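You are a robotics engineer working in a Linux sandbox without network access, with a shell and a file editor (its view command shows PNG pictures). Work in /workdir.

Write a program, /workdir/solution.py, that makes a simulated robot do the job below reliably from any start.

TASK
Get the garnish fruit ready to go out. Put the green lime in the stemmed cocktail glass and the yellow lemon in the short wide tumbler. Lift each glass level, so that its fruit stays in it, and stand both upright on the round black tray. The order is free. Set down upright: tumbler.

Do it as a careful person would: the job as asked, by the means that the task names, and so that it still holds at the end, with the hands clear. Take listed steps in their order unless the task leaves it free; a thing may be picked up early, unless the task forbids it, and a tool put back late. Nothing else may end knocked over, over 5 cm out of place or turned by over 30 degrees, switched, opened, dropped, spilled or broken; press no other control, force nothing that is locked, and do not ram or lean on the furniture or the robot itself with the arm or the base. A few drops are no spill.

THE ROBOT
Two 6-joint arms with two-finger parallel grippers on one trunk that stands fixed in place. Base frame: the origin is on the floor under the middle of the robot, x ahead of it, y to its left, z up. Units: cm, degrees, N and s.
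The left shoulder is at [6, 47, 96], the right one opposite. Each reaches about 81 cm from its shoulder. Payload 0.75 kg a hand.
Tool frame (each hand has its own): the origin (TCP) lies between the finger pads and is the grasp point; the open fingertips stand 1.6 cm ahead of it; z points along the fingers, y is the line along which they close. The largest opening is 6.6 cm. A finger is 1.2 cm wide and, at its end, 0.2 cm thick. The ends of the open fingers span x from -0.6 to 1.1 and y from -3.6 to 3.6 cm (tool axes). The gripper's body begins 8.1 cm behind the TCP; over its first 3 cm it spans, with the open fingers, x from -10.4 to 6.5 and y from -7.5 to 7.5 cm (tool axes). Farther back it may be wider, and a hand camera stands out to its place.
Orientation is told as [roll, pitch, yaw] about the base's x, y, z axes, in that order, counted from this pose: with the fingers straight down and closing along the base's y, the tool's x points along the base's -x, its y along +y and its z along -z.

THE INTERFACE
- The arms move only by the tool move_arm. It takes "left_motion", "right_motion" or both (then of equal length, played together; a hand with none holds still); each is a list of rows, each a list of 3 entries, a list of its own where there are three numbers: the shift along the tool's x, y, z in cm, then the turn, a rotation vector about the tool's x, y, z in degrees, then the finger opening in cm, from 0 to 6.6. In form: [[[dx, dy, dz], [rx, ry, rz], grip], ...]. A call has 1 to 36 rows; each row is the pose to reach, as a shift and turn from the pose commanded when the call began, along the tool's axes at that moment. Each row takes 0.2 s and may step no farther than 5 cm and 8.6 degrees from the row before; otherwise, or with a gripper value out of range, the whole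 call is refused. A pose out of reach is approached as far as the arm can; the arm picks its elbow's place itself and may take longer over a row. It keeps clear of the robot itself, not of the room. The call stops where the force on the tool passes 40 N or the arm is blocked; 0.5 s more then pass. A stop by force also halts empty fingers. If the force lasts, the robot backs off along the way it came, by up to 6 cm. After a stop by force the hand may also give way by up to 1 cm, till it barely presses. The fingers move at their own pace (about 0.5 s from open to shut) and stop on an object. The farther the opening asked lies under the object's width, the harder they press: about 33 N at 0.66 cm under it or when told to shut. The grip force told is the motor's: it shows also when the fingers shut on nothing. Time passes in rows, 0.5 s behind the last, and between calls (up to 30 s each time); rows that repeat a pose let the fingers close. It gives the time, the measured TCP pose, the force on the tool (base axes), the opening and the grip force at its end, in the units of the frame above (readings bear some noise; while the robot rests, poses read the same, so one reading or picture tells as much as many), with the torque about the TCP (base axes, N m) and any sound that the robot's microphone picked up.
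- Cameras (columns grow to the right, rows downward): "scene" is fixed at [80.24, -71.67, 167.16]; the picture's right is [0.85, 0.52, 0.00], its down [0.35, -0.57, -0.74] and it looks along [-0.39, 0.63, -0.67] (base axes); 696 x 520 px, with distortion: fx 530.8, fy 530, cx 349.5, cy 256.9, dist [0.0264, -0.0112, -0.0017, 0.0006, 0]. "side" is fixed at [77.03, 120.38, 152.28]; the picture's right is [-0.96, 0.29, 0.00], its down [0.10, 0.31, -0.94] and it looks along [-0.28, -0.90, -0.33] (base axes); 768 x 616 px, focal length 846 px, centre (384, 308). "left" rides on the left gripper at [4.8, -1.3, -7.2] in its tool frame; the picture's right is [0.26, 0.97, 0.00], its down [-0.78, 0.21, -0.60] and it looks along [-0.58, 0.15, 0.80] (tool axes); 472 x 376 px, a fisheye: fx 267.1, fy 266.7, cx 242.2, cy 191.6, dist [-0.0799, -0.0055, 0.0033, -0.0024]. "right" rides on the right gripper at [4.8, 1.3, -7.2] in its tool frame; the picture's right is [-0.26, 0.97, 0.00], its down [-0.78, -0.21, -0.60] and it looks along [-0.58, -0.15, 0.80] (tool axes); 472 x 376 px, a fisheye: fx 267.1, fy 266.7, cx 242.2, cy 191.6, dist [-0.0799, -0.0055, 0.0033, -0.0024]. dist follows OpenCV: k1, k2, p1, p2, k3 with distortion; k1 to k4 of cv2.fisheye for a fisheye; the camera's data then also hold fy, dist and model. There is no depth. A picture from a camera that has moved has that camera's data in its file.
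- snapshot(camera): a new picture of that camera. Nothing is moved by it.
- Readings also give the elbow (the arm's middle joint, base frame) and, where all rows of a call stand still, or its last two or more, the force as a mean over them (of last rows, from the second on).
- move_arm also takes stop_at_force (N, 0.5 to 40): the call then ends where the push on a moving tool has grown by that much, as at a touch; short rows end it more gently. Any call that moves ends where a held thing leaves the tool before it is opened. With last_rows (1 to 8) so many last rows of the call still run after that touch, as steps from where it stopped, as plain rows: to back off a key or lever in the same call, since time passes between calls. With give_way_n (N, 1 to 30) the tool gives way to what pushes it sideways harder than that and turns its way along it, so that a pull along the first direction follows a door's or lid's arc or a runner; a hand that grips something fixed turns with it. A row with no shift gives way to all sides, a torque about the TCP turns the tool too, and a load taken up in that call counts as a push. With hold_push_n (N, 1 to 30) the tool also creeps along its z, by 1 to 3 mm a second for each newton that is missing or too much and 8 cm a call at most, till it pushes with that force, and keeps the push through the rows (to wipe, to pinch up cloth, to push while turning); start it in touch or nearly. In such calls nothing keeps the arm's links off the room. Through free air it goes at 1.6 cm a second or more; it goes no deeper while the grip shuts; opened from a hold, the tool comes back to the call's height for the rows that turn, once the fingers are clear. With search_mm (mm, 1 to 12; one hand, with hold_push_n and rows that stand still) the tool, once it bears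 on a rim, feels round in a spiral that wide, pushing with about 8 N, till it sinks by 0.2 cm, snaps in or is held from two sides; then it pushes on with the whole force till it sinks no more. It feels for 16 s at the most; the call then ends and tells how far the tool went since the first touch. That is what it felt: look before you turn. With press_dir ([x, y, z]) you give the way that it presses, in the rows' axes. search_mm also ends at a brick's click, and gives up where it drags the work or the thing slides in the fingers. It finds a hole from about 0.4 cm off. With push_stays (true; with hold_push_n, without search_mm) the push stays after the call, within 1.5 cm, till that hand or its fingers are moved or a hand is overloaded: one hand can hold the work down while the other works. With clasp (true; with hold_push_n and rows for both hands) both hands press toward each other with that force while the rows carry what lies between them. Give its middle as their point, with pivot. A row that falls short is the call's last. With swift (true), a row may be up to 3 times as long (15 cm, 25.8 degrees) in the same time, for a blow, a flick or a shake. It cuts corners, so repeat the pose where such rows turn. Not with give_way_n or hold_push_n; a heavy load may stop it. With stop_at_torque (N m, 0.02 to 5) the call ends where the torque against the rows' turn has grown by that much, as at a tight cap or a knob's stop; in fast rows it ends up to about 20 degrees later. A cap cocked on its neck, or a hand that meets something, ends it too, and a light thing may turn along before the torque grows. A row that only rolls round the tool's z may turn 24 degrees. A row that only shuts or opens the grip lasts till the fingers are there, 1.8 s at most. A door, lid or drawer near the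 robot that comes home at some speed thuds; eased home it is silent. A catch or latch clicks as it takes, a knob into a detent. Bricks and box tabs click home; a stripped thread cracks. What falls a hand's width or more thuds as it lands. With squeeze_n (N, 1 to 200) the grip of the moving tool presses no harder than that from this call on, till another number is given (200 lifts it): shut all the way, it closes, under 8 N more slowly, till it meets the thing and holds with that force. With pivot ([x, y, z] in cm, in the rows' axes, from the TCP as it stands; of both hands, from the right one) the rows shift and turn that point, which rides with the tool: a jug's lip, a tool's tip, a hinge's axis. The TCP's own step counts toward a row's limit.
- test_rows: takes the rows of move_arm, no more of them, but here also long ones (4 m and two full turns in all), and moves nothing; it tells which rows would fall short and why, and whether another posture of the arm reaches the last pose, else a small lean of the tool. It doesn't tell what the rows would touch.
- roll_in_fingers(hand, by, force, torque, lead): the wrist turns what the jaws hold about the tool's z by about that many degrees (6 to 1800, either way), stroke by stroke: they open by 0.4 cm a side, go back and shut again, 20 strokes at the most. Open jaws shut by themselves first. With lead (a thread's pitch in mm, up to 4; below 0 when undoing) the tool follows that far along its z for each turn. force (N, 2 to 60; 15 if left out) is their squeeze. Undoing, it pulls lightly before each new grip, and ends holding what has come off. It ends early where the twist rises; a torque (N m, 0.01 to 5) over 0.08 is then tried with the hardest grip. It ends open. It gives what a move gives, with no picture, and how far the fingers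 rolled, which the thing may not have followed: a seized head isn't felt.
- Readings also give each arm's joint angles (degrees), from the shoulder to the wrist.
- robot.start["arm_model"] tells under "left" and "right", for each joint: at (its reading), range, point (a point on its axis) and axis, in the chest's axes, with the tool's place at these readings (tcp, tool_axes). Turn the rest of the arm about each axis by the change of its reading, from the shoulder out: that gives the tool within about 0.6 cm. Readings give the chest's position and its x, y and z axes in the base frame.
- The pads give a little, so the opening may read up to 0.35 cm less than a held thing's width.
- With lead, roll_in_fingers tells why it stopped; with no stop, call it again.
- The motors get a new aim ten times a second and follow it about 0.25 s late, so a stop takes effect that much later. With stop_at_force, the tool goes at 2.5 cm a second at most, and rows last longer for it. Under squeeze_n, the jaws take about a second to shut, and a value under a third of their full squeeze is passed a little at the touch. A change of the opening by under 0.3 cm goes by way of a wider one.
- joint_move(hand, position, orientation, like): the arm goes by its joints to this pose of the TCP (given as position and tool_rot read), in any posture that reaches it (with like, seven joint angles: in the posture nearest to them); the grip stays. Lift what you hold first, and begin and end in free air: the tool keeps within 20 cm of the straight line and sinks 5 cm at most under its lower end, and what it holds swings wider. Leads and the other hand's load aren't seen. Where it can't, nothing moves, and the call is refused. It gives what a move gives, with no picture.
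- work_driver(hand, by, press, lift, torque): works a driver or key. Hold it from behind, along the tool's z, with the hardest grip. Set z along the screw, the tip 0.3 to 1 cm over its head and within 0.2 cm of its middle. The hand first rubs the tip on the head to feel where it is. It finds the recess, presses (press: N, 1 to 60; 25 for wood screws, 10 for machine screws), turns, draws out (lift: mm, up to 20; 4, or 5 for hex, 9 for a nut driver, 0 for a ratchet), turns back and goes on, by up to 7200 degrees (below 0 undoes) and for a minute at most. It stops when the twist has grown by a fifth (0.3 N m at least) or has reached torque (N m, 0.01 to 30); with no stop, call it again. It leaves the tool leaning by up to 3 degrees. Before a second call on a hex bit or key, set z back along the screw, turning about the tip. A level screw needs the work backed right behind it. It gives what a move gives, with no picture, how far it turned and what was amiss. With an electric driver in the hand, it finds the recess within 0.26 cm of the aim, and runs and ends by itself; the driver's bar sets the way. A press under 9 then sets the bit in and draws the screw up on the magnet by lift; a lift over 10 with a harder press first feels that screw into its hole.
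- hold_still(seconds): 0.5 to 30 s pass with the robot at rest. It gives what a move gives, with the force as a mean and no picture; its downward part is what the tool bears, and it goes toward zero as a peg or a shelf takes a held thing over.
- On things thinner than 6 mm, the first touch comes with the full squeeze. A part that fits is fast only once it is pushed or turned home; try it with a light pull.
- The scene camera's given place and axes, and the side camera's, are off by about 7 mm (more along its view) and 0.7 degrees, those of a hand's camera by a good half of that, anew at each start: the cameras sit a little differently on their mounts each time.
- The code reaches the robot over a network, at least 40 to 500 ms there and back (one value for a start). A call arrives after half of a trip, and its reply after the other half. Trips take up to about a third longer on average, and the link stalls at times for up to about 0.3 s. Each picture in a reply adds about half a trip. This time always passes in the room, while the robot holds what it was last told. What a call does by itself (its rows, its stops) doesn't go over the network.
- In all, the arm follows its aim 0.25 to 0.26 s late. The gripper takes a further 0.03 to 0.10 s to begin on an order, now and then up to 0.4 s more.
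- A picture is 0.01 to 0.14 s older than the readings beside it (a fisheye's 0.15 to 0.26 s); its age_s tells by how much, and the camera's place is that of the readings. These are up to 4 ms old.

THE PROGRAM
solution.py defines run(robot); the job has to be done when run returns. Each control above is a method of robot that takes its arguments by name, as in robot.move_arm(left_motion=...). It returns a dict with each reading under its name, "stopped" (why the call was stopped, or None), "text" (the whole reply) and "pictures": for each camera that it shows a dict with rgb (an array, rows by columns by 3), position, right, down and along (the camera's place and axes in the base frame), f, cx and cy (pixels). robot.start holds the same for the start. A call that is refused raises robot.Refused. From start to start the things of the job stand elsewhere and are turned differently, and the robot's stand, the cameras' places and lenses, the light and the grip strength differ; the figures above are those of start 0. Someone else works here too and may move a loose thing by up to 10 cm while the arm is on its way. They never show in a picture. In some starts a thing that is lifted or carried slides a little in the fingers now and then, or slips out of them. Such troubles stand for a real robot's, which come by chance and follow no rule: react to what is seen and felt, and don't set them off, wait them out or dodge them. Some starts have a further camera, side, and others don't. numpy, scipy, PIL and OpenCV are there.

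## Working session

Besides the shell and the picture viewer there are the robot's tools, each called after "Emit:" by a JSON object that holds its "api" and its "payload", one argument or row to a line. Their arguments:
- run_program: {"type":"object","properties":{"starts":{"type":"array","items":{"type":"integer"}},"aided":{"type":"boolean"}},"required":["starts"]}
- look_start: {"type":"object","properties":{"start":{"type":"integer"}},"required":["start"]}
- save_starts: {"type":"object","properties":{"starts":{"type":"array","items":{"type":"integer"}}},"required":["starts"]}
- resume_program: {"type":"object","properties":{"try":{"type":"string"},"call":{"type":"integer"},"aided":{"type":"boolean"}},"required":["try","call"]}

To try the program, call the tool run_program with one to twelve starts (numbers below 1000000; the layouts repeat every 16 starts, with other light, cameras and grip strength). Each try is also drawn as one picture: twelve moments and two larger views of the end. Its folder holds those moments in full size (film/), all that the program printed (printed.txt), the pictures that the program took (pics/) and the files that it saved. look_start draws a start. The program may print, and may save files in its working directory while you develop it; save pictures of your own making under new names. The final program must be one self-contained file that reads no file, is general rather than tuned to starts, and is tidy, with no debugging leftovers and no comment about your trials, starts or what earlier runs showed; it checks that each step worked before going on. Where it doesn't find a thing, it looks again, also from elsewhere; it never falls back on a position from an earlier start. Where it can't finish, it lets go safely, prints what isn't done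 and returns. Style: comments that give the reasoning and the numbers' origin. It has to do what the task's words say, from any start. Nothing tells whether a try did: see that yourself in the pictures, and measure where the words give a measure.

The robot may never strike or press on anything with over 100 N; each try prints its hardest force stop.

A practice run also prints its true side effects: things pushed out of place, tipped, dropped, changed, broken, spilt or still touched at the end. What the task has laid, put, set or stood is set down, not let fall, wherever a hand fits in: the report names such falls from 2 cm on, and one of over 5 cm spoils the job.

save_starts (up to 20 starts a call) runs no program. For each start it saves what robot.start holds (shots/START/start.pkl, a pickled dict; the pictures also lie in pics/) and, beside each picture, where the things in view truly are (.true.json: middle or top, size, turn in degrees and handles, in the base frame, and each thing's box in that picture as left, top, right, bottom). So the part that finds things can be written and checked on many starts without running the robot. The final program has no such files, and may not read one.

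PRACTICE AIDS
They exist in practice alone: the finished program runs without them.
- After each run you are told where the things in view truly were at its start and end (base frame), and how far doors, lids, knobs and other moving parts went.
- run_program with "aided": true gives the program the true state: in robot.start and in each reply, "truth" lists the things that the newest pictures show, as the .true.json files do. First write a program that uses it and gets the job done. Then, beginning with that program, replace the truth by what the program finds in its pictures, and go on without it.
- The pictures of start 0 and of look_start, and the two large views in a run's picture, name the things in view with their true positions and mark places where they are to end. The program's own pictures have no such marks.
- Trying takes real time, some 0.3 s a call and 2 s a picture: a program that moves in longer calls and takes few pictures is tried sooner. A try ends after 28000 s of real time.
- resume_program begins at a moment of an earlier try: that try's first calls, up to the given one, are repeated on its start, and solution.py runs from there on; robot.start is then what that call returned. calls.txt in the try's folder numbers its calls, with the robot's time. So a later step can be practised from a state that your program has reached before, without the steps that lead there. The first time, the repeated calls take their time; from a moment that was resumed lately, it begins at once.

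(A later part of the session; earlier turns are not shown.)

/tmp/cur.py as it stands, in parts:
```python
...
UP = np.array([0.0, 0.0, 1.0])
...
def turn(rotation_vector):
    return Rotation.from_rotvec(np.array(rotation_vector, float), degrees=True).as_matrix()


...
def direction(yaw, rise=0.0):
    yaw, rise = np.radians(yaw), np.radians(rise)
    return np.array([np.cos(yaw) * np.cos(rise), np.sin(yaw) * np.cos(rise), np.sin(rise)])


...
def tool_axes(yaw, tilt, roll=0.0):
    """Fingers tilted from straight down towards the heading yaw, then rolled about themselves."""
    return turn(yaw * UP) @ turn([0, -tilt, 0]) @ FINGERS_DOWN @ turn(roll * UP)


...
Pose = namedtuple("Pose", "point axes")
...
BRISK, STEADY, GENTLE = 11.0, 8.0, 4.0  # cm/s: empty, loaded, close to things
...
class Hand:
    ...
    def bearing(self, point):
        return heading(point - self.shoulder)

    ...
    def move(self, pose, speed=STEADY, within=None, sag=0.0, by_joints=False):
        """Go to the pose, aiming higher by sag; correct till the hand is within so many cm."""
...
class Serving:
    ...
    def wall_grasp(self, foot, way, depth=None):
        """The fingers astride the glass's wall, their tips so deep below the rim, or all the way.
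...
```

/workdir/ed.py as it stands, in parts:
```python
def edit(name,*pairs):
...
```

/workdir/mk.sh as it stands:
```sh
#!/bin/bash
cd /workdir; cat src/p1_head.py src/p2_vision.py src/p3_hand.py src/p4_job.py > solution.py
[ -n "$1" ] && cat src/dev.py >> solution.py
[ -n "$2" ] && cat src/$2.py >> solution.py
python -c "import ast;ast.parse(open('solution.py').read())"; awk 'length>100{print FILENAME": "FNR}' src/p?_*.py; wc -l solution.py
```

```bash
cd /workdir && cat src/p1_head.py; cat src/dev.py src/inj4.py ed.py ev.py t30.py t29.py
```

```text
"""Put the lime in the cocktail glass and the lemon in the tumbler, and stand both on the tray.

The hands first calibrate their cameras on their own fingers and on the tray.  After that the
work is a loop: look where things are, do the next step that is missing, look again.  A step
that meets something unexpected (a thing moved, slid or slipped out) backs off safely, and the
loop takes the work up again from what it then sees.

Both glasses are wider than the gripper opens, so they are pinched by the wall.  (Held by its
stem, the cocktail glass is top-heavy and keels over if the grip gives; hanging, it lands on its
foot.)  The lemon is longer than the tumbler is wide, so it goes in end first.

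Lengths are in cm and angles in degrees, in the base frame unless said otherwise.
"""
import re
from collections import namedtuple
from contextlib import suppress
from itertools import product

import cv2
import numpy as np
from scipy.ndimage import gaussian_filter1d, maximum_filter
from scipy.optimize import least_squares
from scipy.spatial.transform import Rotation

# ---------------------------------------------------------------------------- geometry

UP = np.array([0.0, 0.0, 1.0])
FINGERS_DOWN = np.diag([-1.0, 1.0, -1.0])  # the tool's axes at roll = pitch = yaw = 0

# Measures of the bar and the tray.
COUNTER = 90.0
TRAY_RADIUS, TRAY_HEIGHT, TRAY_FLOOR = 17.5, 2.4, 0.45
FARTHEST_MOVE = 11.5  # someone may move a thing by 10 cm, and its place is known to 1.5


def turn(rotation_vector):
    return Rotation.from_rotvec(np.array(rotation_vector, float), degrees=True).as_matrix()


def turn_of(matrix):
    return Rotation.from_matrix(matrix).as_rotvec(degrees=True)


def wrap(angle):
    return (angle + 180.0) % 360.0 - 180.0


def heading(vector):
    return np.degrees(np.arctan2(vector[1], vector[0]))


def direction(yaw, rise=0.0):
    yaw, rise = np.radians(yaw), np.radians(rise)
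    return np.array([np.cos(yaw) * np.cos(rise), np.sin(yaw) * np.cos(rise), np.sin(rise)])


def apart(a, b):
    """Distance as seen from above."""
    return np.linalg.norm((np.asarray(a) - b)[..., :2], axis=-1)


def at_height(point, z):
    return np.array([point[0], point[1], z])


def tool_axes(yaw, tilt, roll=0.0):
    """Fingers tilted from straight down towards the heading yaw, then rolled about themselves."""
    return turn(yaw * UP) @ turn([0, -tilt, 0]) @ FINGERS_DOWN @ turn(roll * UP)


def grid(middle, radius, step):
    """A level square of points round middle, as an array of rows by columns by 3."""
    ticks = np.arange(-radius, radius + step / 2, step)
    return middle + np.stack(np.meshgrid(ticks, ticks, [0.0], indexing="ij"), -1)[:, :, 0]


def circle(radius, z, count):
    angles = np.arange(count) * 2 * np.pi / count
    return np.c_[radius * np.cos(angles), radius * np.sin(angles), np.full(count, z)]


# ---------------------------------------------------------------------------- setbacks


class Setback(Exception):
    """A step did not go as expected; the work goes on from a fresh look."""


class NoWay(Setback):
    """No pose for a step is in reach and clear of things."""


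def persist(step, tries):
    """Repeat the step till it reports that its work is done; tells whether it did."""
    for _ in range(tries):
        try:
            if step():
                return True
        except Setback as setback:
            print(f"Setback: {setback}.")
    return False




# ======================= development logging (not in the final program)
import pickle, sys, traceback, copy
np.set_printoptions(suppress=True, precision=2, linewidth=200)
_T, _TXT, _PICS, _CALLS = {}, [], [], [0, 0.0]
def _log(*a): _TXT.append('%3d %5.1f ' % tuple(_CALLS) + ' '.join(str(x) for x in a))
def _take(r):
    for t in r.get('truth') or []:
        _T[t['name']] = t
def _true(name): return np.array(_T[name]['centre']) if name in _T else np.zeros(3)
def _where():
    f = sys._getframe(2); out = []
    while f:
        if isinstance(f.f_locals.get('self'), (Bar, Serving, Load)) and f.f_code.co_name not in ('overview', 'advance', '<genexpr>', '<lambda>'): out.append(f.f_code.co_name)
        f = f.f_back
    return '/'.join(out[:2][::-1])
class _Proxy:
    def __init__(s, robot): s.r, s.start, s.Refused, s.last = robot, robot.start, robot.Refused, {}; _take(robot.start)
    def changes(s):
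        out = []
        for n in ('lemon', 'lime', 'tumbler', 'cocktail glass', 'round tray'):
            if n in _T:
                v = (*_T[n]['centre'], _T[n]['tilt'])
                if n not in s.last or np.abs(np.subtract(v, s.last[n]) * [1, 1, 1, .1]).max() > .15: out.append('%s%s' % (n[:4], list(v))); s.last[n] = v
        return ' '.join(out)
    def hold_still(s, **k):
        _CALLS[0] += 1; return s.r.hold_still(**k)
    def snapshot(s, camera):
        r = s.r.snapshot(camera=camera); _CALLS[0] += 1; _take(r)
        c = s.changes()
        if c: _log('  snap', c)
        return r
    def move_arm(s, **k):
        r = s.r.move_arm(**k); _CALLS[0] += 1; _CALLS[1] = r['time_s']; _take(r)
        side = 'left' if 'left_motion' in k else 'right'; aim = sys._getframe(1).f_locals['aims'][-1]; p = np.array(r[side + '_position'])
        _log(side[0], _where(), sys._getframe(2).f_code.co_name.replace('_drive', ''), len(k[side + '_motion']), p.round(1), 'e', (p - aim.point).round(1), 'F%d' % np.linalg.norm(r[side + '_wrist_force']), 'w', r[side + '_width'],
             'q', np.array(r[side + '_joint angles'][4:]).round().astype(int), s.changes(), r['stopped'] or '', *[l for l in r['text'].split('\n') if 'heard' in l or 'out of reach' in l])
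        return r
def _keep(picture):
    if not hasattr(picture, 'n'):
        picture.n = len(_PICS)
        d = {k: v for k, v in picture.__dict__.items() if k not in ('_colours', '_edges')}
        d['rgb'] = d['rgb'].astype(np.uint8); d['free'] = d['free'].astype(np.uint8); d['truth'] = dict(_T); d['uses'] = []; d['where'] = _where(); d['call'] = _CALLS[0]
        _PICS.append(d)
    return picture.n
def _wrap(cls, name, after):
    f = getattr(cls, name)
    def g(*a, **k):
        r = f(*a, **k); after(r, *a, **k); return r
    setattr(cls, name, g)
def _looked(r, hand): r.hand = (*hand.pose, hand.width, hand.joints, hand.side); _keep(r)
_wrap(Hand, 'look', _looked)
_wrap(Bar, 'overview', lambda r, *a: _keep(r))
def _located(r, g, p, near, favour):
    radius = float(favour(r[1]))
    _PICS[_keep(p)]['uses'].append(('glass', g.name, near, radius, r))
    _log('   P%d' % p.n, 'hand' if p.fisheye else 'SCENE', g.name, '%.2f(+%.2f)' % (r[0], radius), 'err', r[1] - _true(g.name) + g.height / 2 * UP)
_wrap(Glass, 'locate', _located)
def _fruit(r, f, p, *a):
    S = r if isinstance(r, list) else [r] if r else []
    _PICS[_keep(p)]['uses'].append(('fruit', f.name, a, [tuple(s) for s in S]))
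    t = _T.get(f.name, {})
    _log('   P%d' % p.n, 'hand' if p.fisheye else 'SCENE', f.name, *['err %s yaw %.0f rise %.0f/%s mis %.3f' % (s.middle - _true(f.name), wrap(2 * (heading(s.axis) - t.get('yaw', 0))) / 2, np.degrees(np.arcsin(abs(s.axis[2]))), t.get('tilt'), s.misfit) for s in S])
_wrap(Fruit, 'lying', _fruit); _wrap(Fruit, 'around', _fruit)
_wrap(Fruit, 'shows_at', lambda r, f, p, *a: sys._getframe(2).f_code.co_name != 'favour' and _log('   P%d' % _keep(p), f.name, 'shows', r))
_wrap(Bar, 'calibrate', lambda r, j: _log('CAL tray err', j.tray - _true('round tray'), 'shift', j.shifts, [h.offsets for h in j.hands]))
_wrap(Bar, 'follow_tray', lambda r, j: _log('   tray err', j.tray - _true('round tray')) if apart(j.tray, _true('round tray')) > .9 and _T else 0)
_wrap(Load, 'follow_slide', lambda r, l: _log('   hang %.1f first %.1f true %.1f' % (l.hang, l.first_hang, l.hand.height - _true(l.glass.name)[2] + l.glass.height / 2)))
_wrap(Serving, 'seems_moved', lambda r, s, foot: _log('   seems moved', r, 'P%d' % (len(_PICS) - 1), 'truly %.1f' % apart(foot, _true(s.glass.name))))
_print = print
def print(*a): _print('%.0fs' % _CALLS[1], *a); _log('PRINT', *a)
_run = run
def run(robot):
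    try: _run(_Proxy(robot))
    except Exception: _print(traceback.format_exc()[-400:])
    finally:
        open('log.txt', 'w').write('\n'.join(_TXT) + '\n'); pickle.dump(_PICS, open('log.pkl', 'wb'))


# ======================= pinch depth experiment (not in the final program)
def _run(robot):
    bar = Bar(robot); bar.calibrate(); out = {}; o = []
    def rel():
        robot.snapshot(hand.side); p, a = hand.pose; return (_true(n) - p) @ a
    def deliver(l):
        try:
            a = rel(); o.append('%.1f w%.1f' % (_true(n)[2] + l.glass.height / 2 - hand.height + 1.45, hand.width))
            l.hold_over(l.place, l.level, within=.5)
            l.hold_over(home + [-3, 4 * hand.outward, 0], l.level + .8, STEADY)
            l.hold_over(home, l.level + .8, STEADY)
            b = rel(); o[-1] += ':%.1f/%d' % (np.linalg.norm(a - b), _T[n]['tilt'])
            l.stand_down(); rel(); l.serving.at = _true(n)
        finally: bar.places[l.glass] = bar.ground(l.place)
    Load.deliver = deliver
    for s, hand, V, N in ((LemonInTumbler(bar), bar.hands[0], ['T'], 10), (LimeInCocktailGlass(bar), bar.hands[1], ['C'], 10)):
        s.hand = hand; n = s.glass.name
        def fill():
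            s.find_fruit(); s.find_glass(s.full_view); s.fill(); return True
        if not persist(fill, 2): continue
        home = s.find_glass(s.full_view)[1]
        for k in range(N):
            s.bite = BITE; key = V[k % len(V)]; o = out.setdefault(key, [])
            try:
                s.serve(); rel()
                if apart(s.at, _true(n)) > .7: o[-1] += 'MOVED%.1f' % apart(s.at, _true(n))
            except Setback as e:
                o.append('OUT' if 'left the' in str(e) or 'slipped' in str(e) else 'BLOCK' if 'get down' in str(e) else str(e)[:26])
            robot.snapshot('scene')
            if _T[n]['tilt'] > 20: o.append('TIPPED'); break
        bar.clear_hands()
    for k, v in out.items(): print(k, *v)
def edit(name,*pairs):
    p=f'/workdir/src/{name}.py'; s=open(p).read()
    for e in pairs:
        if len(e)==2:
            assert s.count(e[0])==1,(s.count(e[0]),e[0]); s=s.replace(*e)
        else:
            assert s.count(e[0])==1,(s.count(e[0]),e[0]); a=s.index(e[0]); b=s.index(e[1],a); s=s[:a]+e[2]+s[b:]
    open(p,'w').write(s)
"""events in logs: things that moved while not held, tilts, lowest carry clearance, falls"""
import re,sys,glob,numpy as np
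np.set_printoptions(suppress=True,precision=1)
for d in sorted(glob.glob('/workdir/runs/'+sys.argv[1])):
    T={}; out=[]; tcp=None; w=6.6; pw=6.6; tilt={}; clr={}; hi={}; rel={}; where=''
    for l in open(d+'/log.txt'):
        m=re.match(r'\s*(\d+)\s+([\d.]+) ([lr]) (\S*) .*?\[([^]]*)\] e .* w ([\d.]+)',l)
        if m: tcp=np.array(m[5].split(),float); pw=w; w=float(m[6]); where=m[4]
        new={n:np.array(eval(v)) for n,v in re.findall(r'(lemo|lime|tumb|cock|roun)(\[[^]]*\])',l)}
        for n,v in new.items():
            if n in T:
                dv=v-T[n]; g=n in('tumb','cock'); held=(.15<w<.9 if g else 3.5<w<5.7 and abs(w-pw)<.5) and np.linalg.norm(tcp-v[:3])<(10.5 if g else 4.5) and n!='roun'
                ing=n in('lemo','lime') and np.linalg.norm((T[n]-T['tumb' if n=='lemo' else 'cock'])[:2])<2 and 'open' not in l
                if g: tilt[n]=max(tilt.get(n,0),v[3])
                if held:
                    r=np.linalg.norm(tcp-v[:3])
                    if n in rel and abs(r-rel[n])>.6: out.append('%s %s slid %.1f'%(l.split()[0],n,r-rel[n]))
                    rel[n]=r
                    if g:
                        z=v[2]-(4.6 if n=='tumb' else 7)-90; hi[n]=max(hi.get(n,0),z)
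                        if 13<np.linalg.norm((v-T['roun'])[:2])<23: clr[n]=min(clr.get(n,9),z-2.45)
                else:
                    rel.pop(n,0)
                    if np.linalg.norm(dv[:3])>1 and not ing: out.append('%s %s %s%s'%(l.split()[0],where.split('/')[-1],n,dv[:3]))
        T.update(new)
    print(d[14:],'tilt',*['%d'%v for v in tilt.values()],'clear',*['%.1f'%v for v in clr.values()],'high',*['%.1f'%v for v in hi.values()],'|',' | '.join(out[:14]))
import re,glob,sys,numpy as np,pickle
np.set_printoptions(suppress=True,precision=1,linewidth=200)
for d in sorted(sum([glob.glob('/workdir/runs/'+g) for g in sys.argv[1:]],[])):
    T={};R={'tumb':[],'cock':[]}; P=[p for p in pickle.load(open(d+'/log.pkl','rb')) if 'hand' in p]
    for l in open(d+'/log.txt'):
        m=re.match(r'\s*(\d+)\s+([\d.]+) ([lr]) (\S*) .*?\[([^]]*)\] e \[([^]]*)\].* w ([\d.]+)',l)
        T.update({n:np.array(eval(v)) for n,v in re.findall(r'(tumb|cock)(\[[^]]*\])',l)})
        if not m: continue
        n='tumb' if m[3]=='l' else 'cock'
        if 'serve/close_in' in l: a=T[n].copy()
        if 'serve grip' in l:
            sh=np.array([6,47 if n=='tumb' else -47,96]); f=(a[:3]-sh)[:2]; f/=np.linalg.norm(f); dv=(T[n]-a)[:2]
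            p=[p for p in P if p['call']<int(m[1])][-1]; pt,A=p['hand'][:2]
            q=[p for p in P if p['call']>int(m[1])][:2][-1:]; st=np.linalg.norm(q[0]['hand'][0]-20*q[0]['hand'][1][:,2]-sh) if q else 0
            R[n].append((np.degrees(np.arcsin(A[:2,2]@f)),dv@f,abs(f[0]*dv[1]-f[1]*dv[0]),float(m[6].split()[2]),st))
    print(d[14:],*['%s n%d %s'%(n,len(r),np.mean(r,0)) for n,r in R.items() if r])
import re,glob,sys,numpy as np
ev=[];tot=0
for d in sorted(sum([glob.glob('/workdir/runs/'+g) for g in sys.argv[1:]],[])):
    T={};st=None
    for l in open(d+'/log.txt'):
        m=re.match(r'\s*(\d+)\s+([\d.]+) ([lr]) (\S*) .*?\[([^]]*)\] e .* w ([\d.]+)',l)
        T.update({n:np.array(eval(v)) for n,v in re.findall(r'(tumb|cock)(\[[^]]*\])',l)})
        if not m: continue
        n='tumb' if m[3]=='l' else 'cock'
        if n not in T: continue
        z=float(m[5].split()[2])-T[n][2]
        if 'serve grip' in l: st=[0,z,[]]; tot+=1; ev.append(st[2])
        elif st and 'hold_over' in l:
            st[0]+=1
            if z-st[1]>.45 or float(m[6])<.15: st[2].append((st[0],round(z-st[1],1),n[0]+('OUT' if float(m[6])<.15 or 'left the' in l else '')))
            st[1]=z
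        else: st=None
print(tot,[' '.join('%d:%.1f%s'%x for x in e) for e in ev if e])
```

```bash
cd /workdir && python - <<'E'
from ed import edit
edit('p4_job',
("        (swing, tilt, side), (radius, lean) = way, self.glass.pinch\n","    def way_for",
'''        (swing, tilt, side), (radius, lean) = way, self.glass.pinch
        # Tilted fingers span more of the round wall, so they jam sooner; their edges taper by 11.
        deepest = self.bite * np.cos(np.radians(tilt + 11))
        yaw = self.hand.bearing(foot) + swing
        leaning = turn(-lean * deepest * side * direction(yaw))
        axes = leaning @ tool_axes(yaw, tilt)
        rim = foot + radius * direction(yaw + 90 * side) + self.glass.height * UP
        middle = rim + (deepest / 2 - (deepest if depth is None else depth)) * leaning @ UP
        behind_tips = deepest / 2 / np.cos(np.radians(tilt))  # the middle of the part that pinches
        return Pose(middle - axes @ [0.4, 0, 1.6 - behind_tips], axes)

'''),
("BITE = 4.2 ","BITE = 4.6 "),
("""        grasp, clear = self.wall_grasp(foot, way), self.wall_grasp(foot, way, depth=-4)
""","""        grasp, astride, at_rim = (self.wall_grasp(foot, way, depth) for depth in (None, 1, 0))
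        up_the_wall = at_rim.point - astride.point
"""),
("hand.move(self.wall_grasp(foot, way, depth=1), GENTLE, within=0.3)","hand.move(astride, GENTLE, within=0.3)"),
("            hand.move(grasp, GENTLE, sag=hand.sag)\n            if hand.height > grasp","            hand.lower_to_touch(grasp.point[2] + 0.15, up_the_wall)\n            if hand.height > grasp"),
("clear.point - grasp.point","7.5 * up_the_wall"),
)
edit('p3_hand',
("def lower_to_touch(self, lowest):","def lower_to_touch(self, lowest, up=UP):"),
("0.35 * UP, max","0.35 * up, max"))
E
./mk.sh dev inj4
```

```text
1573 solution.py
```

Emit:
{"api": "run_program", "payload": {
  "starts": [0,5,2000,2001,2005,3,6,11],
  "aided": true
}}

```text
start 0: the program ran to its end; ended at 787 s after 632 calls; force stops 1, the hardest at 40 N; side effects: none; picture: runs/037_start0/film.png
truly, at the start (base frame, cm): lime middle [48.1, -21.9, 92.3], turned 10.0 degrees; cocktail glass middle [64.2, -32.6, 97.0], turned 32.0 degrees; lemon middle [53.8, 31.3, 92.8], turned -168.0 degrees; tumbler middle [66.7, 25.4, 94.6], turned 123.0 degrees; round tray middle [56.0, 0.0, 91.3], turned -90.0 degrees; plastic cup middle [50.0, 66.0, 94.4], turned -90.0 degrees; sponge middle [47.0, -66.0, 91.6]; plastic cup middle [46.0, 76.0, 94.4], turned 60.0 degrees; plastic cup middle [61.0, 66.0, 94.4], turned 10.0 degrees; plastic cup middle [57.0, 75.0, 94.4], turned -40.0 degrees
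truly, at the end (base frame, cm): lime middle [63.1, -31.8, 101.6], turned 33.0 degrees; cocktail glass middle [63.1, -31.8, 97.0], turned 41.0 degrees; lemon middle [68.4, 25.9, 94.2], turned 168.0 degrees; tumbler middle [68.4, 25.9, 94.6], turned 138.0 degrees; round tray middle [56.0, 0.0, 91.3], turned -90.0 degrees; sponge middle [47.0, -66.0, 91.6]; plastic cup middle [50.0, 66.0, 94.4], turned -90.0 degrees; plastic cup middle [46.0, 76.0, 94.4], turned 60.0 degrees; plastic cup middle [61.0, 66.0, 94.4], turned 10.0 degrees
truly, parts that move: lane two send button slides from 0 (shut) to 2 (open) mm: -0 at the start, -0 to -0 on the way, -0 at the end; lane three send button slides from 0 (shut) to 2 (open) mm: -0 at the start, -0 to -0 on the way, -0 at the end; lane five send button slides from 0 (shut) to 2 (open) mm: -0 at the start, -0 to -0 on the way, -0 at the end; lane four send button slides from 0 (shut) to 2 (open) mm: -0 at the start, -0 to -0 on the way, -0 at the end; lane one send button slides from 0 (shut) to 2 (open) mm: -0 at the start, -0 to -0 on the way, -0 at the end; lane six send button slides from 0 (shut) to 2 (open) mm: -0 at the start, -0 to -0 on the way, -0 at the end
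787s T 1.9 w0.7:0.9/6 BLOCK 1.9 w0.8:0.2/2 1.6 w0.7:1.1/7 1.3 w0.6 stopped in row 4 (left han BLOCK BLOCK BLOCK BLOCK BLOCK
787s C 3.1 w0.7:0.7/8MOVED1.2 3.1 w0.7:0.2/3 3.2 w0.8:0.7/8MOVED1.2 3.2 w0.7:0.3/5 3.2 w0.7:0.5/6MOVED0.8 3.0 w0.7:0.4/4 3.2 w0.7:1.1/3 3.1 w0.7:0.5/5 3.2 w0.8:0.4/6MOVED0.8 3.1 w0.7:0.3/4

start 5: the program ran to its end; ended at 1120 s after 772 calls; force stops 0; side effects: none; picture: runs/037_start5/film.png
truly, at the start (base frame, cm): lime middle [46.5, -37.4, 92.3], turned 6.0 degrees; cocktail glass middle [58.0, -34.9, 97.0], turned -58.0 degrees; lemon middle [52.5, 33.9, 92.8], turned 69.0 degrees; tumbler middle [66.2, 35.1, 94.7], turned 10.0 degrees; round tray middle [51.3, 1.0, 91.2], turned -26.0 degrees; plastic cup middle [50.0, 66.0, 94.4], turned -90.0 degrees; sponge middle [47.0, -66.0, 91.6]; plastic cup middle [46.0, 76.0, 94.4], turned 60.0 degrees; plastic cup middle [61.0, 66.0, 94.4], turned 10.0 degrees; plastic cup middle [57.0, 75.0, 94.4], turned -40.0 degrees
truly, at the end (base frame, cm): lime middle [56.7, -34.1, 101.6], turned -175.0 degrees; cocktail glass middle [56.5, -34.0, 97.0], turned -63.0 degrees; lemon middle [66.6, 34.4, 94.9], turned -86.0 degrees; tumbler middle [66.4, 34.5, 94.7], turned 76.0 degrees; round tray middle [51.3, 1.0, 91.2], turned -26.0 degrees; sponge middle [47.0, -66.0, 91.6]; plastic cup middle [50.0, 66.0, 94.4], turned -90.0 degrees; plastic cup middle [46.0, 76.0, 94.4], turned 60.0 degrees; plastic cup middle [61.0, 66.0, 94.4], turned 10.0 degrees; plastic cup middle [57.0, 75.0, 94.4], turned -40.0 degrees
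truly, parts that move: lane two send button slides from 0 (shut) to 2 (open) mm: -0 at the start, -0 to -0 on the way, -0 at the end; lane three send button slides from 0 (shut) to 2 (open) mm: -0 at the start, -0 to -0 on the way, -0 at the end; lane five send button slides from 0 (shut) to 2 (open) mm: -0 at the start, -0 to -0 on the way, -0 at the end; lane four send button slides from 0 (shut) to 2 (open) mm: -0 at the start, -0 to -0 on the way, -0 at the end; lane one send button slides from 0 (shut) to 2 (open) mm: -0 at the start, -0 to -0 on the way, -0 at the end; shaker lid turns from 0 (shut) to 100 (open) degrees: 100 at the start, 100 to 100 on the way, 100 at the end; lane six send button slides from 0 (shut) to 2 (open) mm: -0 at the start, -0 to -0 on the way, -0 at the end
1120s T 1.7 w0.4:0.3/1 3.0 w0.7:0.2/1 2.0 w0.5:0.3/1 2.6 w0.6:0.2/2 2.2 w0.6:0.3/2 3.0 w0.6:0.2/2 2.7 w0.7:2.9/10 2.7 w0.6:0.2/1 1.8 w0.5:0.3/1 2.8 w0.6:0.2/2
1120s C 3.1 w0.7:0.3/3 3.3 w0.7:0.6/7 BLOCK 3.4 w0.7:0.3/5 3.2 w0.6:0.3/4 3.2 w0.7:0.5/6 3.2 w0.7:0.4/4 3.1 w0.6:0.4/5 3.2 w0.7:0.4/5MOVED0.8 3.3 w0.7:0.5/6

start 2000: the program ran to its end; ended at 932 s after 745 calls; force stops 0; side effects: none; picture: runs/037_start2000/film.png
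truly, at the start (base frame, cm): lime middle [48.1, -21.9, 92.3], turned 10.0 degrees; cocktail glass middle [64.2, -32.6, 97.0], turned 32.0 degrees; lemon middle [53.8, 31.3, 92.8], turned -168.0 degrees; tumbler middle [66.7, 25.4, 94.6], turned 123.0 degrees; round tray middle [56.0, 0.0, 91.3], turned -90.0 degrees; plastic cup middle [50.0, 66.0, 94.4], turned -90.0 degrees; sponge middle [47.0, -66.0, 91.6]; plastic cup middle [46.0, 76.0, 94.4], turned 60.0 degrees; plastic cup middle [61.0, 66.0, 94.4], turned 10.0 degrees; plastic cup middle [57.0, 75.0, 94.4], turned -40.0 degrees
truly, at the end (base frame, cm): lime middle [63.9, -31.8, 101.6], turned 17.0 degrees; cocktail glass middle [64.1, -31.5, 97.0], turned 35.0 degrees; lemon middle [66.8, 25.5, 94.2], turned 173.0 degrees; tumbler middle [66.8, 25.4, 94.6], turned 132.0 degrees; round tray middle [56.0, 0.0, 91.3], turned -90.0 degrees; sponge middle [47.0, -66.0, 91.6]; plastic cup middle [50.0, 66.0, 94.4], turned -90.0 degrees; plastic cup middle [46.0, 76.0, 94.4], turned 60.0 degrees; plastic cup middle [61.0, 66.0, 94.4], turned 10.0 degrees; plastic cup middle [57.0, 75.0, 94.4], turned -40.0 degrees
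truly, parts that move: lane two send button slides from 0 (shut) to 2 (open) mm: -0 at the start, -0 to -0 on the way, -0 at the end; lane three send button slides from 0 (shut) to 2 (open) mm: -0 at the start, -0 to -0 on the way, -0 at the end; lane five send button slides from 0 (shut) to 2 (open) mm: -0 at the start, -0 to -0 on the way, -0 at the end; lane four send button slides from 0 (shut) to 2 (open) mm: -0 at the start, -0 to -0 on the way, -0 at the end; lane one send button slides from 0 (shut) to 2 (open) mm: -0 at the start, -0 to -0 on the way, -0 at the end; lane six send button slides from 0 (shut) to 2 (open) mm: -0 at the start, -0 to -0 on the way, -0 at the end
932s T 1.7 w0.8 OUT 1.7 w0.6:0.5/3 1.6 w0.7:0.3/2 1.8 w0.7:0.4/2 1.8 w0.8:0.8/6 1.3 w0.6:0.6/4 1.2 w0.6:0.3/3 2.0 w0.8:0.9/7 1.3 w0.6:0.1/2 1.5 w0.6:0.3/1
932s C 3.0 w0.8:1.0/9MOVED1.3 3.0 w0.7:0.4/4 2.9 w0.7:1.5/5 3.0 w0.7:0.5/5 2.9 w0.7:0.7/6MOVED1.0 3.1 w0.8:1.2/3 3.1 w0.8:0.9/9MOVED1.0 3.1 w0.8:0.4/5 3.0 w0.7:1.2/4MOVED0.7 3.1 w0.8:0.4/5MOVED0.7

start 2001: the program ran to its end; ended at 865 s after 728 calls; force stops 0; side effects: none; picture: runs/037_start2001/film.png
truly, at the start (base frame, cm): lime middle [46.0, -32.0, 92.3], turned -112.0 degrees; cocktail glass middle [56.9, -26.2, 97.0], turned -164.0 degrees; lemon middle [37.4, 28.9, 92.8], turned -125.0 degrees; tumbler middle [62.1, 28.0, 94.6], turned -86.0 degrees; round tray middle [48.2, 3.6, 91.2], turned -87.0 degrees; sponge middle [42.0, -61.0, 91.6]; plastic cup middle [45.0, 71.0, 94.4], turned -90.0 degrees; plastic cup middle [56.0, 71.0, 94.4], turned 10.0 degrees; plastic cup middle [41.0, 81.0, 94.4], turned 60.0 degrees
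truly, at the end (base frame, cm): lime middle [59.2, -27.0, 101.7], turned 50.0 degrees; cocktail glass middle [58.7, -27.2, 97.0], turned -157.0 degrees; lemon middle [62.1, 28.3, 94.9], turned -101.0 degrees; tumbler middle [62.2, 27.9, 94.6], turned -57.0 degrees; round tray middle [48.2, 3.6, 91.2], turned -87.0 degrees; sponge middle [42.0, -61.0, 91.6]; plastic cup middle [45.0, 71.0, 94.4], turned -90.0 degrees; plastic cup middle [56.0, 71.0, 94.4], turned 10.0 degrees; plastic cup middle [41.0, 81.0, 94.4], turned 60.0 degrees
truly, parts that move: lane two send button slides from 0 (shut) to 2 (open) mm: -0 at the start, -0 to -0 on the way, -0 at the end; lane three send button slides from 0 (shut) to 2 (open) mm: -0 at the start, -0 to -0 on the way, -0 at the end; lane five send button slides from 0 (shut) to 2 (open) mm: -0 at the start, -0 to -0 on the way, -0 at the end; lane four send button slides from 0 (shut) to 2 (open) mm: -0 at the start, -0 to -0 on the way, -0 at the end; lane one send button slides from 0 (shut) to 2 (open) mm: -0 at the start, -0 to -0 on the way, -0 at the end; lane six send button slides from 0 (shut) to 2 (open) mm: -0 at the start, -0 to -0 on the way, -0 at the end
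865s T 3.0 w0.7:0.7/6 3.1 w0.7:0.2/0 2.3 w0.6:0.1/1 3.3 w0.7:0.1/2 BLOCK 3.0 w0.7:0.1/0 BLOCK 3.2 w0.7:0.1/1 BLOCK 3.4 w0.8:0.1/1
865s C 3.7 w0.7:0.5/6 3.6 w0.7:0.4/5 3.7 w0.7:0.4/5 3.6 w0.7:0.5/5 3.7 w0.7:0.4/5 BLOCK 3.6 w0.6:0.3/4 BLOCK 3.7 w0.7:1.0/3 3.6 w0.7:1.8/9MOVED1.1

start 2005: the program ran to its end; ended at 962 s after 720 calls; force stops 0; side effects: none; picture: runs/037_start2005/film.png
truly, at the start (base frame, cm): lime middle [46.5, -37.4, 92.3], turned 6.0 degrees; cocktail glass middle [58.0, -34.9, 97.0], turned -58.0 degrees; lemon middle [52.5, 33.9, 92.8], turned 69.0 degrees; tumbler middle [66.2, 35.1, 94.7], turned 10.0 degrees; round tray middle [51.3, 1.0, 91.2], turned -26.0 degrees; plastic cup middle [50.0, 66.0, 94.4], turned -90.0 degrees; sponge middle [47.0, -66.0, 91.6]; plastic cup middle [46.0, 76.0, 94.4], turned 60.0 degrees; plastic cup middle [61.0, 66.0, 94.4], turned 10.0 degrees; plastic cup middle [57.0, 75.0, 94.4], turned -40.0 degrees
truly, at the end (base frame, cm): lime middle [57.1, -34.1, 101.6], turned 22.0 degrees; cocktail glass middle [57.1, -34.0, 97.0], turned -63.0 degrees; lemon middle [66.9, 34.4, 95.0], turned -115.0 degrees; tumbler middle [67.0, 34.0, 94.7], turned 14.0 degrees; round tray middle [51.3, 1.0, 91.2], turned -26.0 degrees; sponge middle [47.0, -66.0, 91.6]; plastic cup middle [50.0, 66.0, 94.4], turned -90.0 degrees; plastic cup middle [46.0, 76.0, 94.4], turned 60.0 degrees; plastic cup middle [61.0, 66.0, 94.4], turned 10.0 degrees; plastic cup middle [57.0, 75.0, 94.4], turned -40.0 degrees
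truly, parts that move: lane two send button slides from 0 (shut) to 2 (open) mm: -0 at the start, -0 to 1.2 on the way, -0 at the end; lane three send button slides from 0 (shut) to 2 (open) mm: -0 at the start, -0 to -0 on the way, -0 at the end; lane four send button slides from 0 (shut) to 2 (open) mm: -0 at the start, -0 to -0 on the way, -0 at the end; lane five send button slides from 0 (shut) to 2 (open) mm: -0 at the start, -0 to -0 on the way, -0 at the end; lane one send button slides from 0 (shut) to 2 (open) mm: -0 at the start, -0 to -0 on the way, -0 at the end; shaker lid turns from 0 (shut) to 100 (open) degrees: 100 at the start, 100 to 100 on the way, 100 at the end; lane two cup carrier slides from 0 (shut) to 480 (open) mm: 478.3 at the start, 369.6 to 478.3 on the way, 369.6 at the end; lane six send button slides from 0 (shut) to 2 (open) mm: -0 at the start, -0 to -0 on the way, -0 at the end
962s T BLOCK 3.0 w0.7:0.2/1 BLOCK 3.2 w0.7:0.2/1 BLOCK 3.3 w0.8:0.5/5 2.3 w0.5:0.3/1 3.1 w0.7:0.2/2 2.7 w0.7:0.6/4 3.1 w0.7:0.3/2
962s C 3.3 w0.7:0.6/5 BLOCK 3.2 w0.7:0.3/5 3.3 w0.7:0.5/5 3.4 w0.7:0.2/5MOVED0.8 3.3 w0.7:0.7/1 3.2 w0.7:0.4/5 3.5 w0.7:0.3/5 3.2 w0.7:0.3/5 3.3 w0.7:0.3/5

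start 3: the program ran to its end; ended at 1021 s after 795 calls; force stops 0; side effects: none; picture: runs/037_start3/film.png
truly, at the start (base frame, cm): lime middle [39.7, -29.2, 92.3], turned 128.0 degrees; cocktail glass middle [53.1, -27.0, 97.0], turned 173.0 degrees; lemon middle [43.6, 37.2, 92.8], turned -100.0 degrees; tumbler middle [49.5, 26.4, 94.6], turned 162.0 degrees; round tray middle [46.0, 0.0, 91.3], turned -90.0 degrees; plastic cup middle [40.0, 66.0, 94.4], turned -90.0 degrees; sponge middle [37.0, -66.0, 91.6]; plastic cup middle [51.0, 66.0, 94.4], turned 10.0 degrees; plastic cup middle [36.0, 76.0, 94.4], turned 60.0 degrees; plastic cup middle [47.0, 75.0, 94.4], turned -40.0 degrees; lane two send button middle [62.1, 35.2, 90.2], slid to -0.0 (shut 0.0, open 0.2); lane five send button middle [62.9, -34.4, 90.2], slid to -0.0 (shut 0.0, open 0.2); lane one send button middle [65.0, 58.7, 90.2], slid to -0.0 (shut 0.0, open 0.2)
truly, at the end (base frame, cm): lime middle [51.8, -26.6, 101.6], turned 3.0 degrees; cocktail glass middle [51.8, -26.5, 97.0], turned 179.0 degrees; lemon middle [50.6, 26.0, 94.8], turned -158.0 degrees; tumbler middle [50.4, 25.7, 94.6], turned 157.0 degrees; round tray middle [46.0, 0.0, 91.3], turned -90.0 degrees; plastic cup middle [40.0, 66.0, 94.4], turned -90.0 degrees; sponge middle [37.0, -66.0, 91.6]; plastic cup middle [51.0, 66.0, 94.4], turned 10.0 degrees; plastic cup middle [36.0, 76.0, 94.4], turned 60.0 degrees; plastic cup middle [47.0, 75.0, 94.4], turned -40.0 degrees; lane two send button middle [62.1, 35.2, 90.2], slid to -0.0 (shut 0.0, open 0.2); lane five send button middle [62.9, -34.4, 90.2], slid to -0.0 (shut 0.0, open 0.2)
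truly, parts that move: lane two send button slides from 0 (shut) to 2 (open) mm: -0 at the start, -0 to -0 on the way, -0 at the end; lane five send button slides from 0 (shut) to 2 (open) mm: -0 at the start, -0 to -0 on the way, -0 at the end; lane one send button slides from 0 (shut) to 2 (open) mm: -0 at the start, -0 to -0 on the way, -0 at the end; lane three send button slides from 0 (shut) to 2 (open) mm: -0 at the start, -0 to -0 on the way, -0 at the end; lane four send button slides from 0 (shut) to 2 (open) mm: -0 at the start, -0 to -0 on the way, -0 at the end; lane six send button slides from 0 (shut) to 2 (open) mm: -0 at the start, -0 to -0 on the way, -0 at the end
1021s T 3.4 w0.5:0.1/0 3.9 w0.4:0.4/5 3.8 w0.4:2.7/1 3.5 w0.4:0.1/1 3.5 w0.4:0.2/2 3.7 w0.4:0.1/1 3.7 w0.5:0.1/0 3.6 w0.4:0.3/5 3.4 w0.5:0.1/0 3.8 w0.4:0.2/4
1021s C 3.7 w0.7:0.5/7MOVED0.8 3.6 w0.7:0.6/2 3.8 w0.7:0.5/6MOVED0.9 3.5 w0.6:0.2/2 3.7 w0.7:0.8/6 BLOCK 3.7 w0.7:0.9/1 3.7 w0.6:0.3/4 3.6 w0.7:0.3/5 3.6 w0.6:0.3/4

start 6: the program ran to its end; ended at 1210 s after 819 calls; force stops 0; side effects: none; picture: runs/037_start6/film.png
truly, at the start (base frame, cm): lime middle [34.5, -31.6, 92.3], turned 120.0 degrees; cocktail glass middle [46.6, -31.4, 97.0], turned -57.0 degrees; lemon middle [35.7, 33.5, 92.8], turned -144.0 degrees; tumbler middle [41.2, 19.5, 94.6], turned 61.0 degrees; round tray middle [41.0, -5.0, 91.3], turned -90.0 degrees; plastic cup middle [35.0, 61.0, 94.4], turned -90.0 degrees; plastic cup middle [46.0, 61.0, 94.4], turned 10.0 degrees; plastic cup middle [31.0, 71.0, 94.4], turned 60.0 degrees; plastic cup middle [42.0, 70.0, 94.4], turned -40.0 degrees; sponge middle [32.0, -71.0, 91.6]; lane five send button middle [57.9, -39.4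, 90.2], slid to -0.0 (shut 0.0, open 0.2); lane one send button middle [60.0, 53.7, 90.2], slid to -0.0 (shut 0.0, open 0.2); lane two send button middle [57.1, 30.2, 90.2], slid to -0.0 (shut 0.0, open 0.2); tall glass middle [35.0, 84.0, 97.5], turned -90.0 degrees; lane six send button middle [61.3, -62.7, 90.2], slid to -0.0 (shut 0.0, open 0.2)
truly, at the end (base frame, cm): lime middle [46.5, -30.6, 101.5], turned 32.0 degrees; cocktail glass middle [46.2, -30.2, 97.0], turned -50.0 degrees; lemon middle [41.9, 18.9, 94.9], turned 147.0 degrees; tumbler middle [41.8, 18.9, 94.6], turned 66.0 degrees; round tray middle [41.0, -5.0, 91.3], turned -90.0 degrees; plastic cup middle [35.0, 61.0, 94.4], turned -90.0 degrees; plastic cup middle [46.0, 61.0, 94.4], turned 10.0 degrees; plastic cup middle [31.0, 71.0, 94.4], turned 60.0 degrees; sponge middle [32.0, -71.0, 91.6]; plastic cup middle [42.0, 70.0, 94.4], turned -40.0 degrees; lane five send button middle [57.9, -39.4, 90.2], slid to -0.0 (shut 0.0, open 0.2); lane two send button middle [57.1, 30.2, 90.2], slid to -0.0 (shut 0.0, open 0.2); tall glass middle [35.0, 84.0, 97.5], turned -90.0 degrees; lane six send button middle [61.3, -62.7, 90.2], slid to -0.0 (shut 0.0, open 0.2)
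truly, parts that move: lane five send button slides from 0 (shut) to 2 (open) mm: -0 at the start, -0 to -0 on the way, -0 at the end; lane one send button slides from 0 (shut) to 2 (open) mm: -0 at the start, -0 to -0 on the way, -0 at the end; lane two send button slides from 0 (shut) to 2 (open) mm: -0 at the start, -0 to -0 on the way, -0 at the end; lane six send button slides from 0 (shut) to 2 (open) mm: -0 at the start, -0 to -0 on the way, -0 at the end; lane three send button slides from 0 (shut) to 2 (open) mm: -0 at the start, -0 to -0 on the way, -0 at the end; lane four send button slides from 0 (shut) to 2 (open) mm: -0 at the start, -0 to -0 on the way, -0 at the end
1210s T 3.5 w0.4:0.1/1 3.2 w0.5:0.2/2 3.7 w0.5:2.5/4 3.6 w0.5:0.5/6 3.6 w0.5:0.1/0 3.6 w0.4:0.1/2 3.5 w0.5:0.1/0 3.5 w0.4:0.1/2 3.6 w0.5:0.3/0 3.5 w0.4:0.1/3
1210s C 3.5 w0.7:0.6/7 3.7 w0.7:0.2/4 3.4 w0.7:0.5/6MOVED0.8 3.9 w0.7:0.5/3 3.4 w0.7:0.7/7 3.8 w0.7:0.2/4 3.4 w0.7:0.7/3 BLOCK 3.5 w0.7:0.3/5 3.8 w0.7:0.3/4

start 11: the program ran to its end; ended at 889 s after 786 calls; force stops 0; side effects: none; picture: runs/037_start11/film.png
truly, at the start (base frame, cm): lime middle [30.4, -27.4, 92.3], turned -24.0 degrees; cocktail glass middle [47.8, -36.1, 97.0], turned 17.0 degrees; lemon middle [32.8, 33.7, 92.8], turned -37.0 degrees; tumbler middle [48.0, 33.3, 94.6], turned 160.0 degrees; round tray middle [46.0, 0.0, 91.3], turned -90.0 degrees; plastic cup middle [40.0, 66.0, 94.4], turned -90.0 degrees; sponge middle [37.0, -66.0, 91.6]; plastic cup middle [51.0, 66.0, 94.4], turned 10.0 degrees; plastic cup middle [36.0, 76.0, 94.4], turned 60.0 degrees; plastic cup middle [47.0, 75.0, 94.4], turned -40.0 degrees; lane two send button middle [62.1, 35.2, 90.2],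 slid to -0.0 (shut 0.0, open 0.2); lane five send button middle [62.9, -34.4, 90.2], slid to -0.0 (shut 0.0, open 0.2)
truly, at the end (base frame, cm): lime middle [47.1, -35.0, 101.6], turned 5.0 degrees; cocktail glass middle [47.0, -35.2, 97.0], turned 18.0 degrees; lemon middle [48.4, 33.4, 94.9], turned -123.0 degrees; tumbler middle [48.4, 33.4, 94.6], turned 168.0 degrees; round tray middle [46.0, 0.0, 91.3], turned -90.0 degrees; plastic cup middle [40.0, 66.0, 94.4], turned -90.0 degrees; sponge middle [37.0, -66.0, 91.6]; plastic cup middle [51.0, 66.0, 94.4], turned 10.0 degrees; plastic cup middle [36.0, 76.0, 94.4], turned 60.0 degrees; plastic cup middle [47.0, 75.0, 94.4], turned -40.0 degrees; lane two send button middle [62.1, 35.2, 90.2], slid to -0.0 (shut 0.0, open 0.2); lane five send button middle [62.9, -34.4, 90.2], slid to -0.0 (shut 0.0, open 0.2)
truly, parts that move: lane two send button slides from 0 (shut) to 2 (open) mm: -0 at the start, -0 to -0 on the way, -0 at the end; lane five send button slides from 0 (shut) to 2 (open) mm: -0 at the start, -0 to -0 on the way, -0 at the end; lane three send button slides from 0 (shut) to 2 (open) mm: -0 at the start, -0 to -0 on the way, -0 at the end; lane one send button slides from 0 (shut) to 2 (open) mm: -0 at the start, -0 to -0 on the way, -0 at the end; lane four send button slides from 0 (shut) to 2 (open) mm: -0 at the start, -0 to -0 on the way, -0 at the end; lane six send button slides from 0 (shut) to 2 (open) mm: -0 at the start, -0 to -0 on the way, -0 at the end
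889s T 3.6 w0.5:0.1/1 3.5 w0.5:0.1/0 3.0 w0.5:2.3/5 3.6 w0.4:0.1/2 3.3 w0.5:0.1/1 3.7 w0.4:0.2/4 3.3 w0.5:0.0/1 3.5 w0.4:0.1/1 3.0 w0.5:0.2/1 3.9 w0.3:0.2/5
889s C 3.5 w0.6:0.2/4 3.6 w0.7:0.3/4 3.7 w0.7:0.6/6 BLOCK 3.6 w0.7:0.5/6 3.5 w0.7:0.2/4 3.7 w0.7:0.4/5 3.8 w0.7:0.5/6MOVED0.9 BLOCK 3.7 w0.8:0.5/6MOVED0.8
```

```bash
cd /workdir && python t30.py '037*' '035*' '036*'; grep -n "stopped" runs/037_start0/log.txt | head; grep -n "heard" runs/037_start2005/log.txt | cut -c1-260 | head
```

```text
035_start0 tumb n2 [48.2  0.4  0.3  1.1 49.1] cock n7 [32.4 -0.2  0.1  0.3 52.1]
035_start1006 tumb n18 [25.2  0.   0.1  0.3 52.9] cock n8 [22.1 -0.   0.1  0.4 52.5]
035_start106 tumb n18 [35.1  0.   0.1  0.7 52. ] cock n8 [32.2 -0.1  0.2  0.3 49.3]
035_start2001 tumb n18 [34.   0.1  0.1  0.6 54.2] cock n6 [28.9 -0.   0.1  0.4 50.8]
035_start3 tumb n17 [16.  -0.   0.  -0.  53.7] cock n8 [22.2 -0.   0.2  0.3 51.7]
035_start5 tumb n16 [43.   0.1  0.3  0.5 51.6] cock n8 [28.7 -0.1  0.1  0.3 49. ]
036_start0 tumb n8 [43.5  0.8  0.1  1.2 51.8] cock n10 [27.7  0.   0.3  0.5 54.8]
036_start2000 tumb n10 [43.1  1.1  0.1  1.4 57.8] cock n9 [27.3  0.1  0.1  0.1 55.4]
036_start2001 tumb n10 [29.8  0.4  0.1  0.4 60.6] cock n6 [24.5  0.1  0.1  0.4 53.2]
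036_start2005 tumb n10 [37.9  0.8  0.1  0.5 58.8] cock n6 [24.3  0.1  0.2  0.3 52.7]
036_start5 tumb n10 [36.5  0.8  0.3  1.3 57.6] cock n10 [24.2  0.   0.2  0.3 51.9]
036_start6 tumb n10 [18.7  0.4  0.1  0.1 53.4] cock n10 [14.7  0.1  0.1  0.3 50.5]
037_start0 tumb n4 [44.6  0.2  0.2  0.5 49.8] cock n10 [28.  -0.1  0.2  0.2 54.2]
037_start11 tumb n10 [20.8  0.2  0.1  0.  52.2] cock n8 [22.1  0.   0.1  0.1 46.7]
037_start2000 tumb n10 [43.9  0.2  0.1  0.6 56.2] cock n10 [30.9 -0.1  0.2  0.3 53.4]
037_start2001 tumb n7 [34.7  0.1  0.1  0.5 59.4] cock n8 [28.2 -0.1  0.3  0.2 51.1]
037_start2005 tumb n7 [43.3  0.3  0.1  0.5 57.7] cock n9 [28.  -0.   0.1  0.3 50.1]
037_start3 tumb n10 [18.5  0.1  0.1 -0.1 55.9] cock n9 [22.3 -0.   0.2  0.1 51.6]
037_start5 tumb n10 [42.6  0.5  0.2  0.2 53.8] cock n9 [28.  -0.   0.2  0.3 49.4]
037_start6 tumb n10 [22.5  0.1  0.1  0.3 51.8] cock n9 [14.7 -0.   0.1  0.7 50.4]
167:191 241.8 l serve/hold_over  6 [ 68.9  28.5 100.6] e [ 3.5 -3.7 -4.1] F26 w 0.59 q [ 5 39 -9] lemo[67.8, 25.9, 95.4, 120] tumb[67.9, 25.7, 95.7, 1] stopped in row 4 (left hand): the force on the tool passed its limit at 40 N (the readings are from after the stop); the commanded pose is now the measured one
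556:632 786.9 PRINT T 1.9 w0.7:0.9/6 BLOCK 1.9 w0.8:0.2/2 1.6 w0.7:1.1/7 1.3 w0.6 stopped in row 4 (left han BLOCK BLOCK BLOCK BLOCK BLOCK
83: 91 139.9 l serve grip 5 [67.8 32.2 97.8] e [-0.   0.1  0.4] F8 w 0.68 q [-4 41  5] lemo[67.5, 35.3, 95.4, 89] tumb[67.5, 34.7, 94.8, 1]  heard: click
281:317 430.0 l serve open 3 [68.4 39.2 98.4] e [ 0.   0.2 -0.3] F11 w 1.22 q [ 13  42 -13] lemo[67.5, 35.1, 95.0, 95] tumb[67.5, 34.8, 94.7, 2]  heard: click
```

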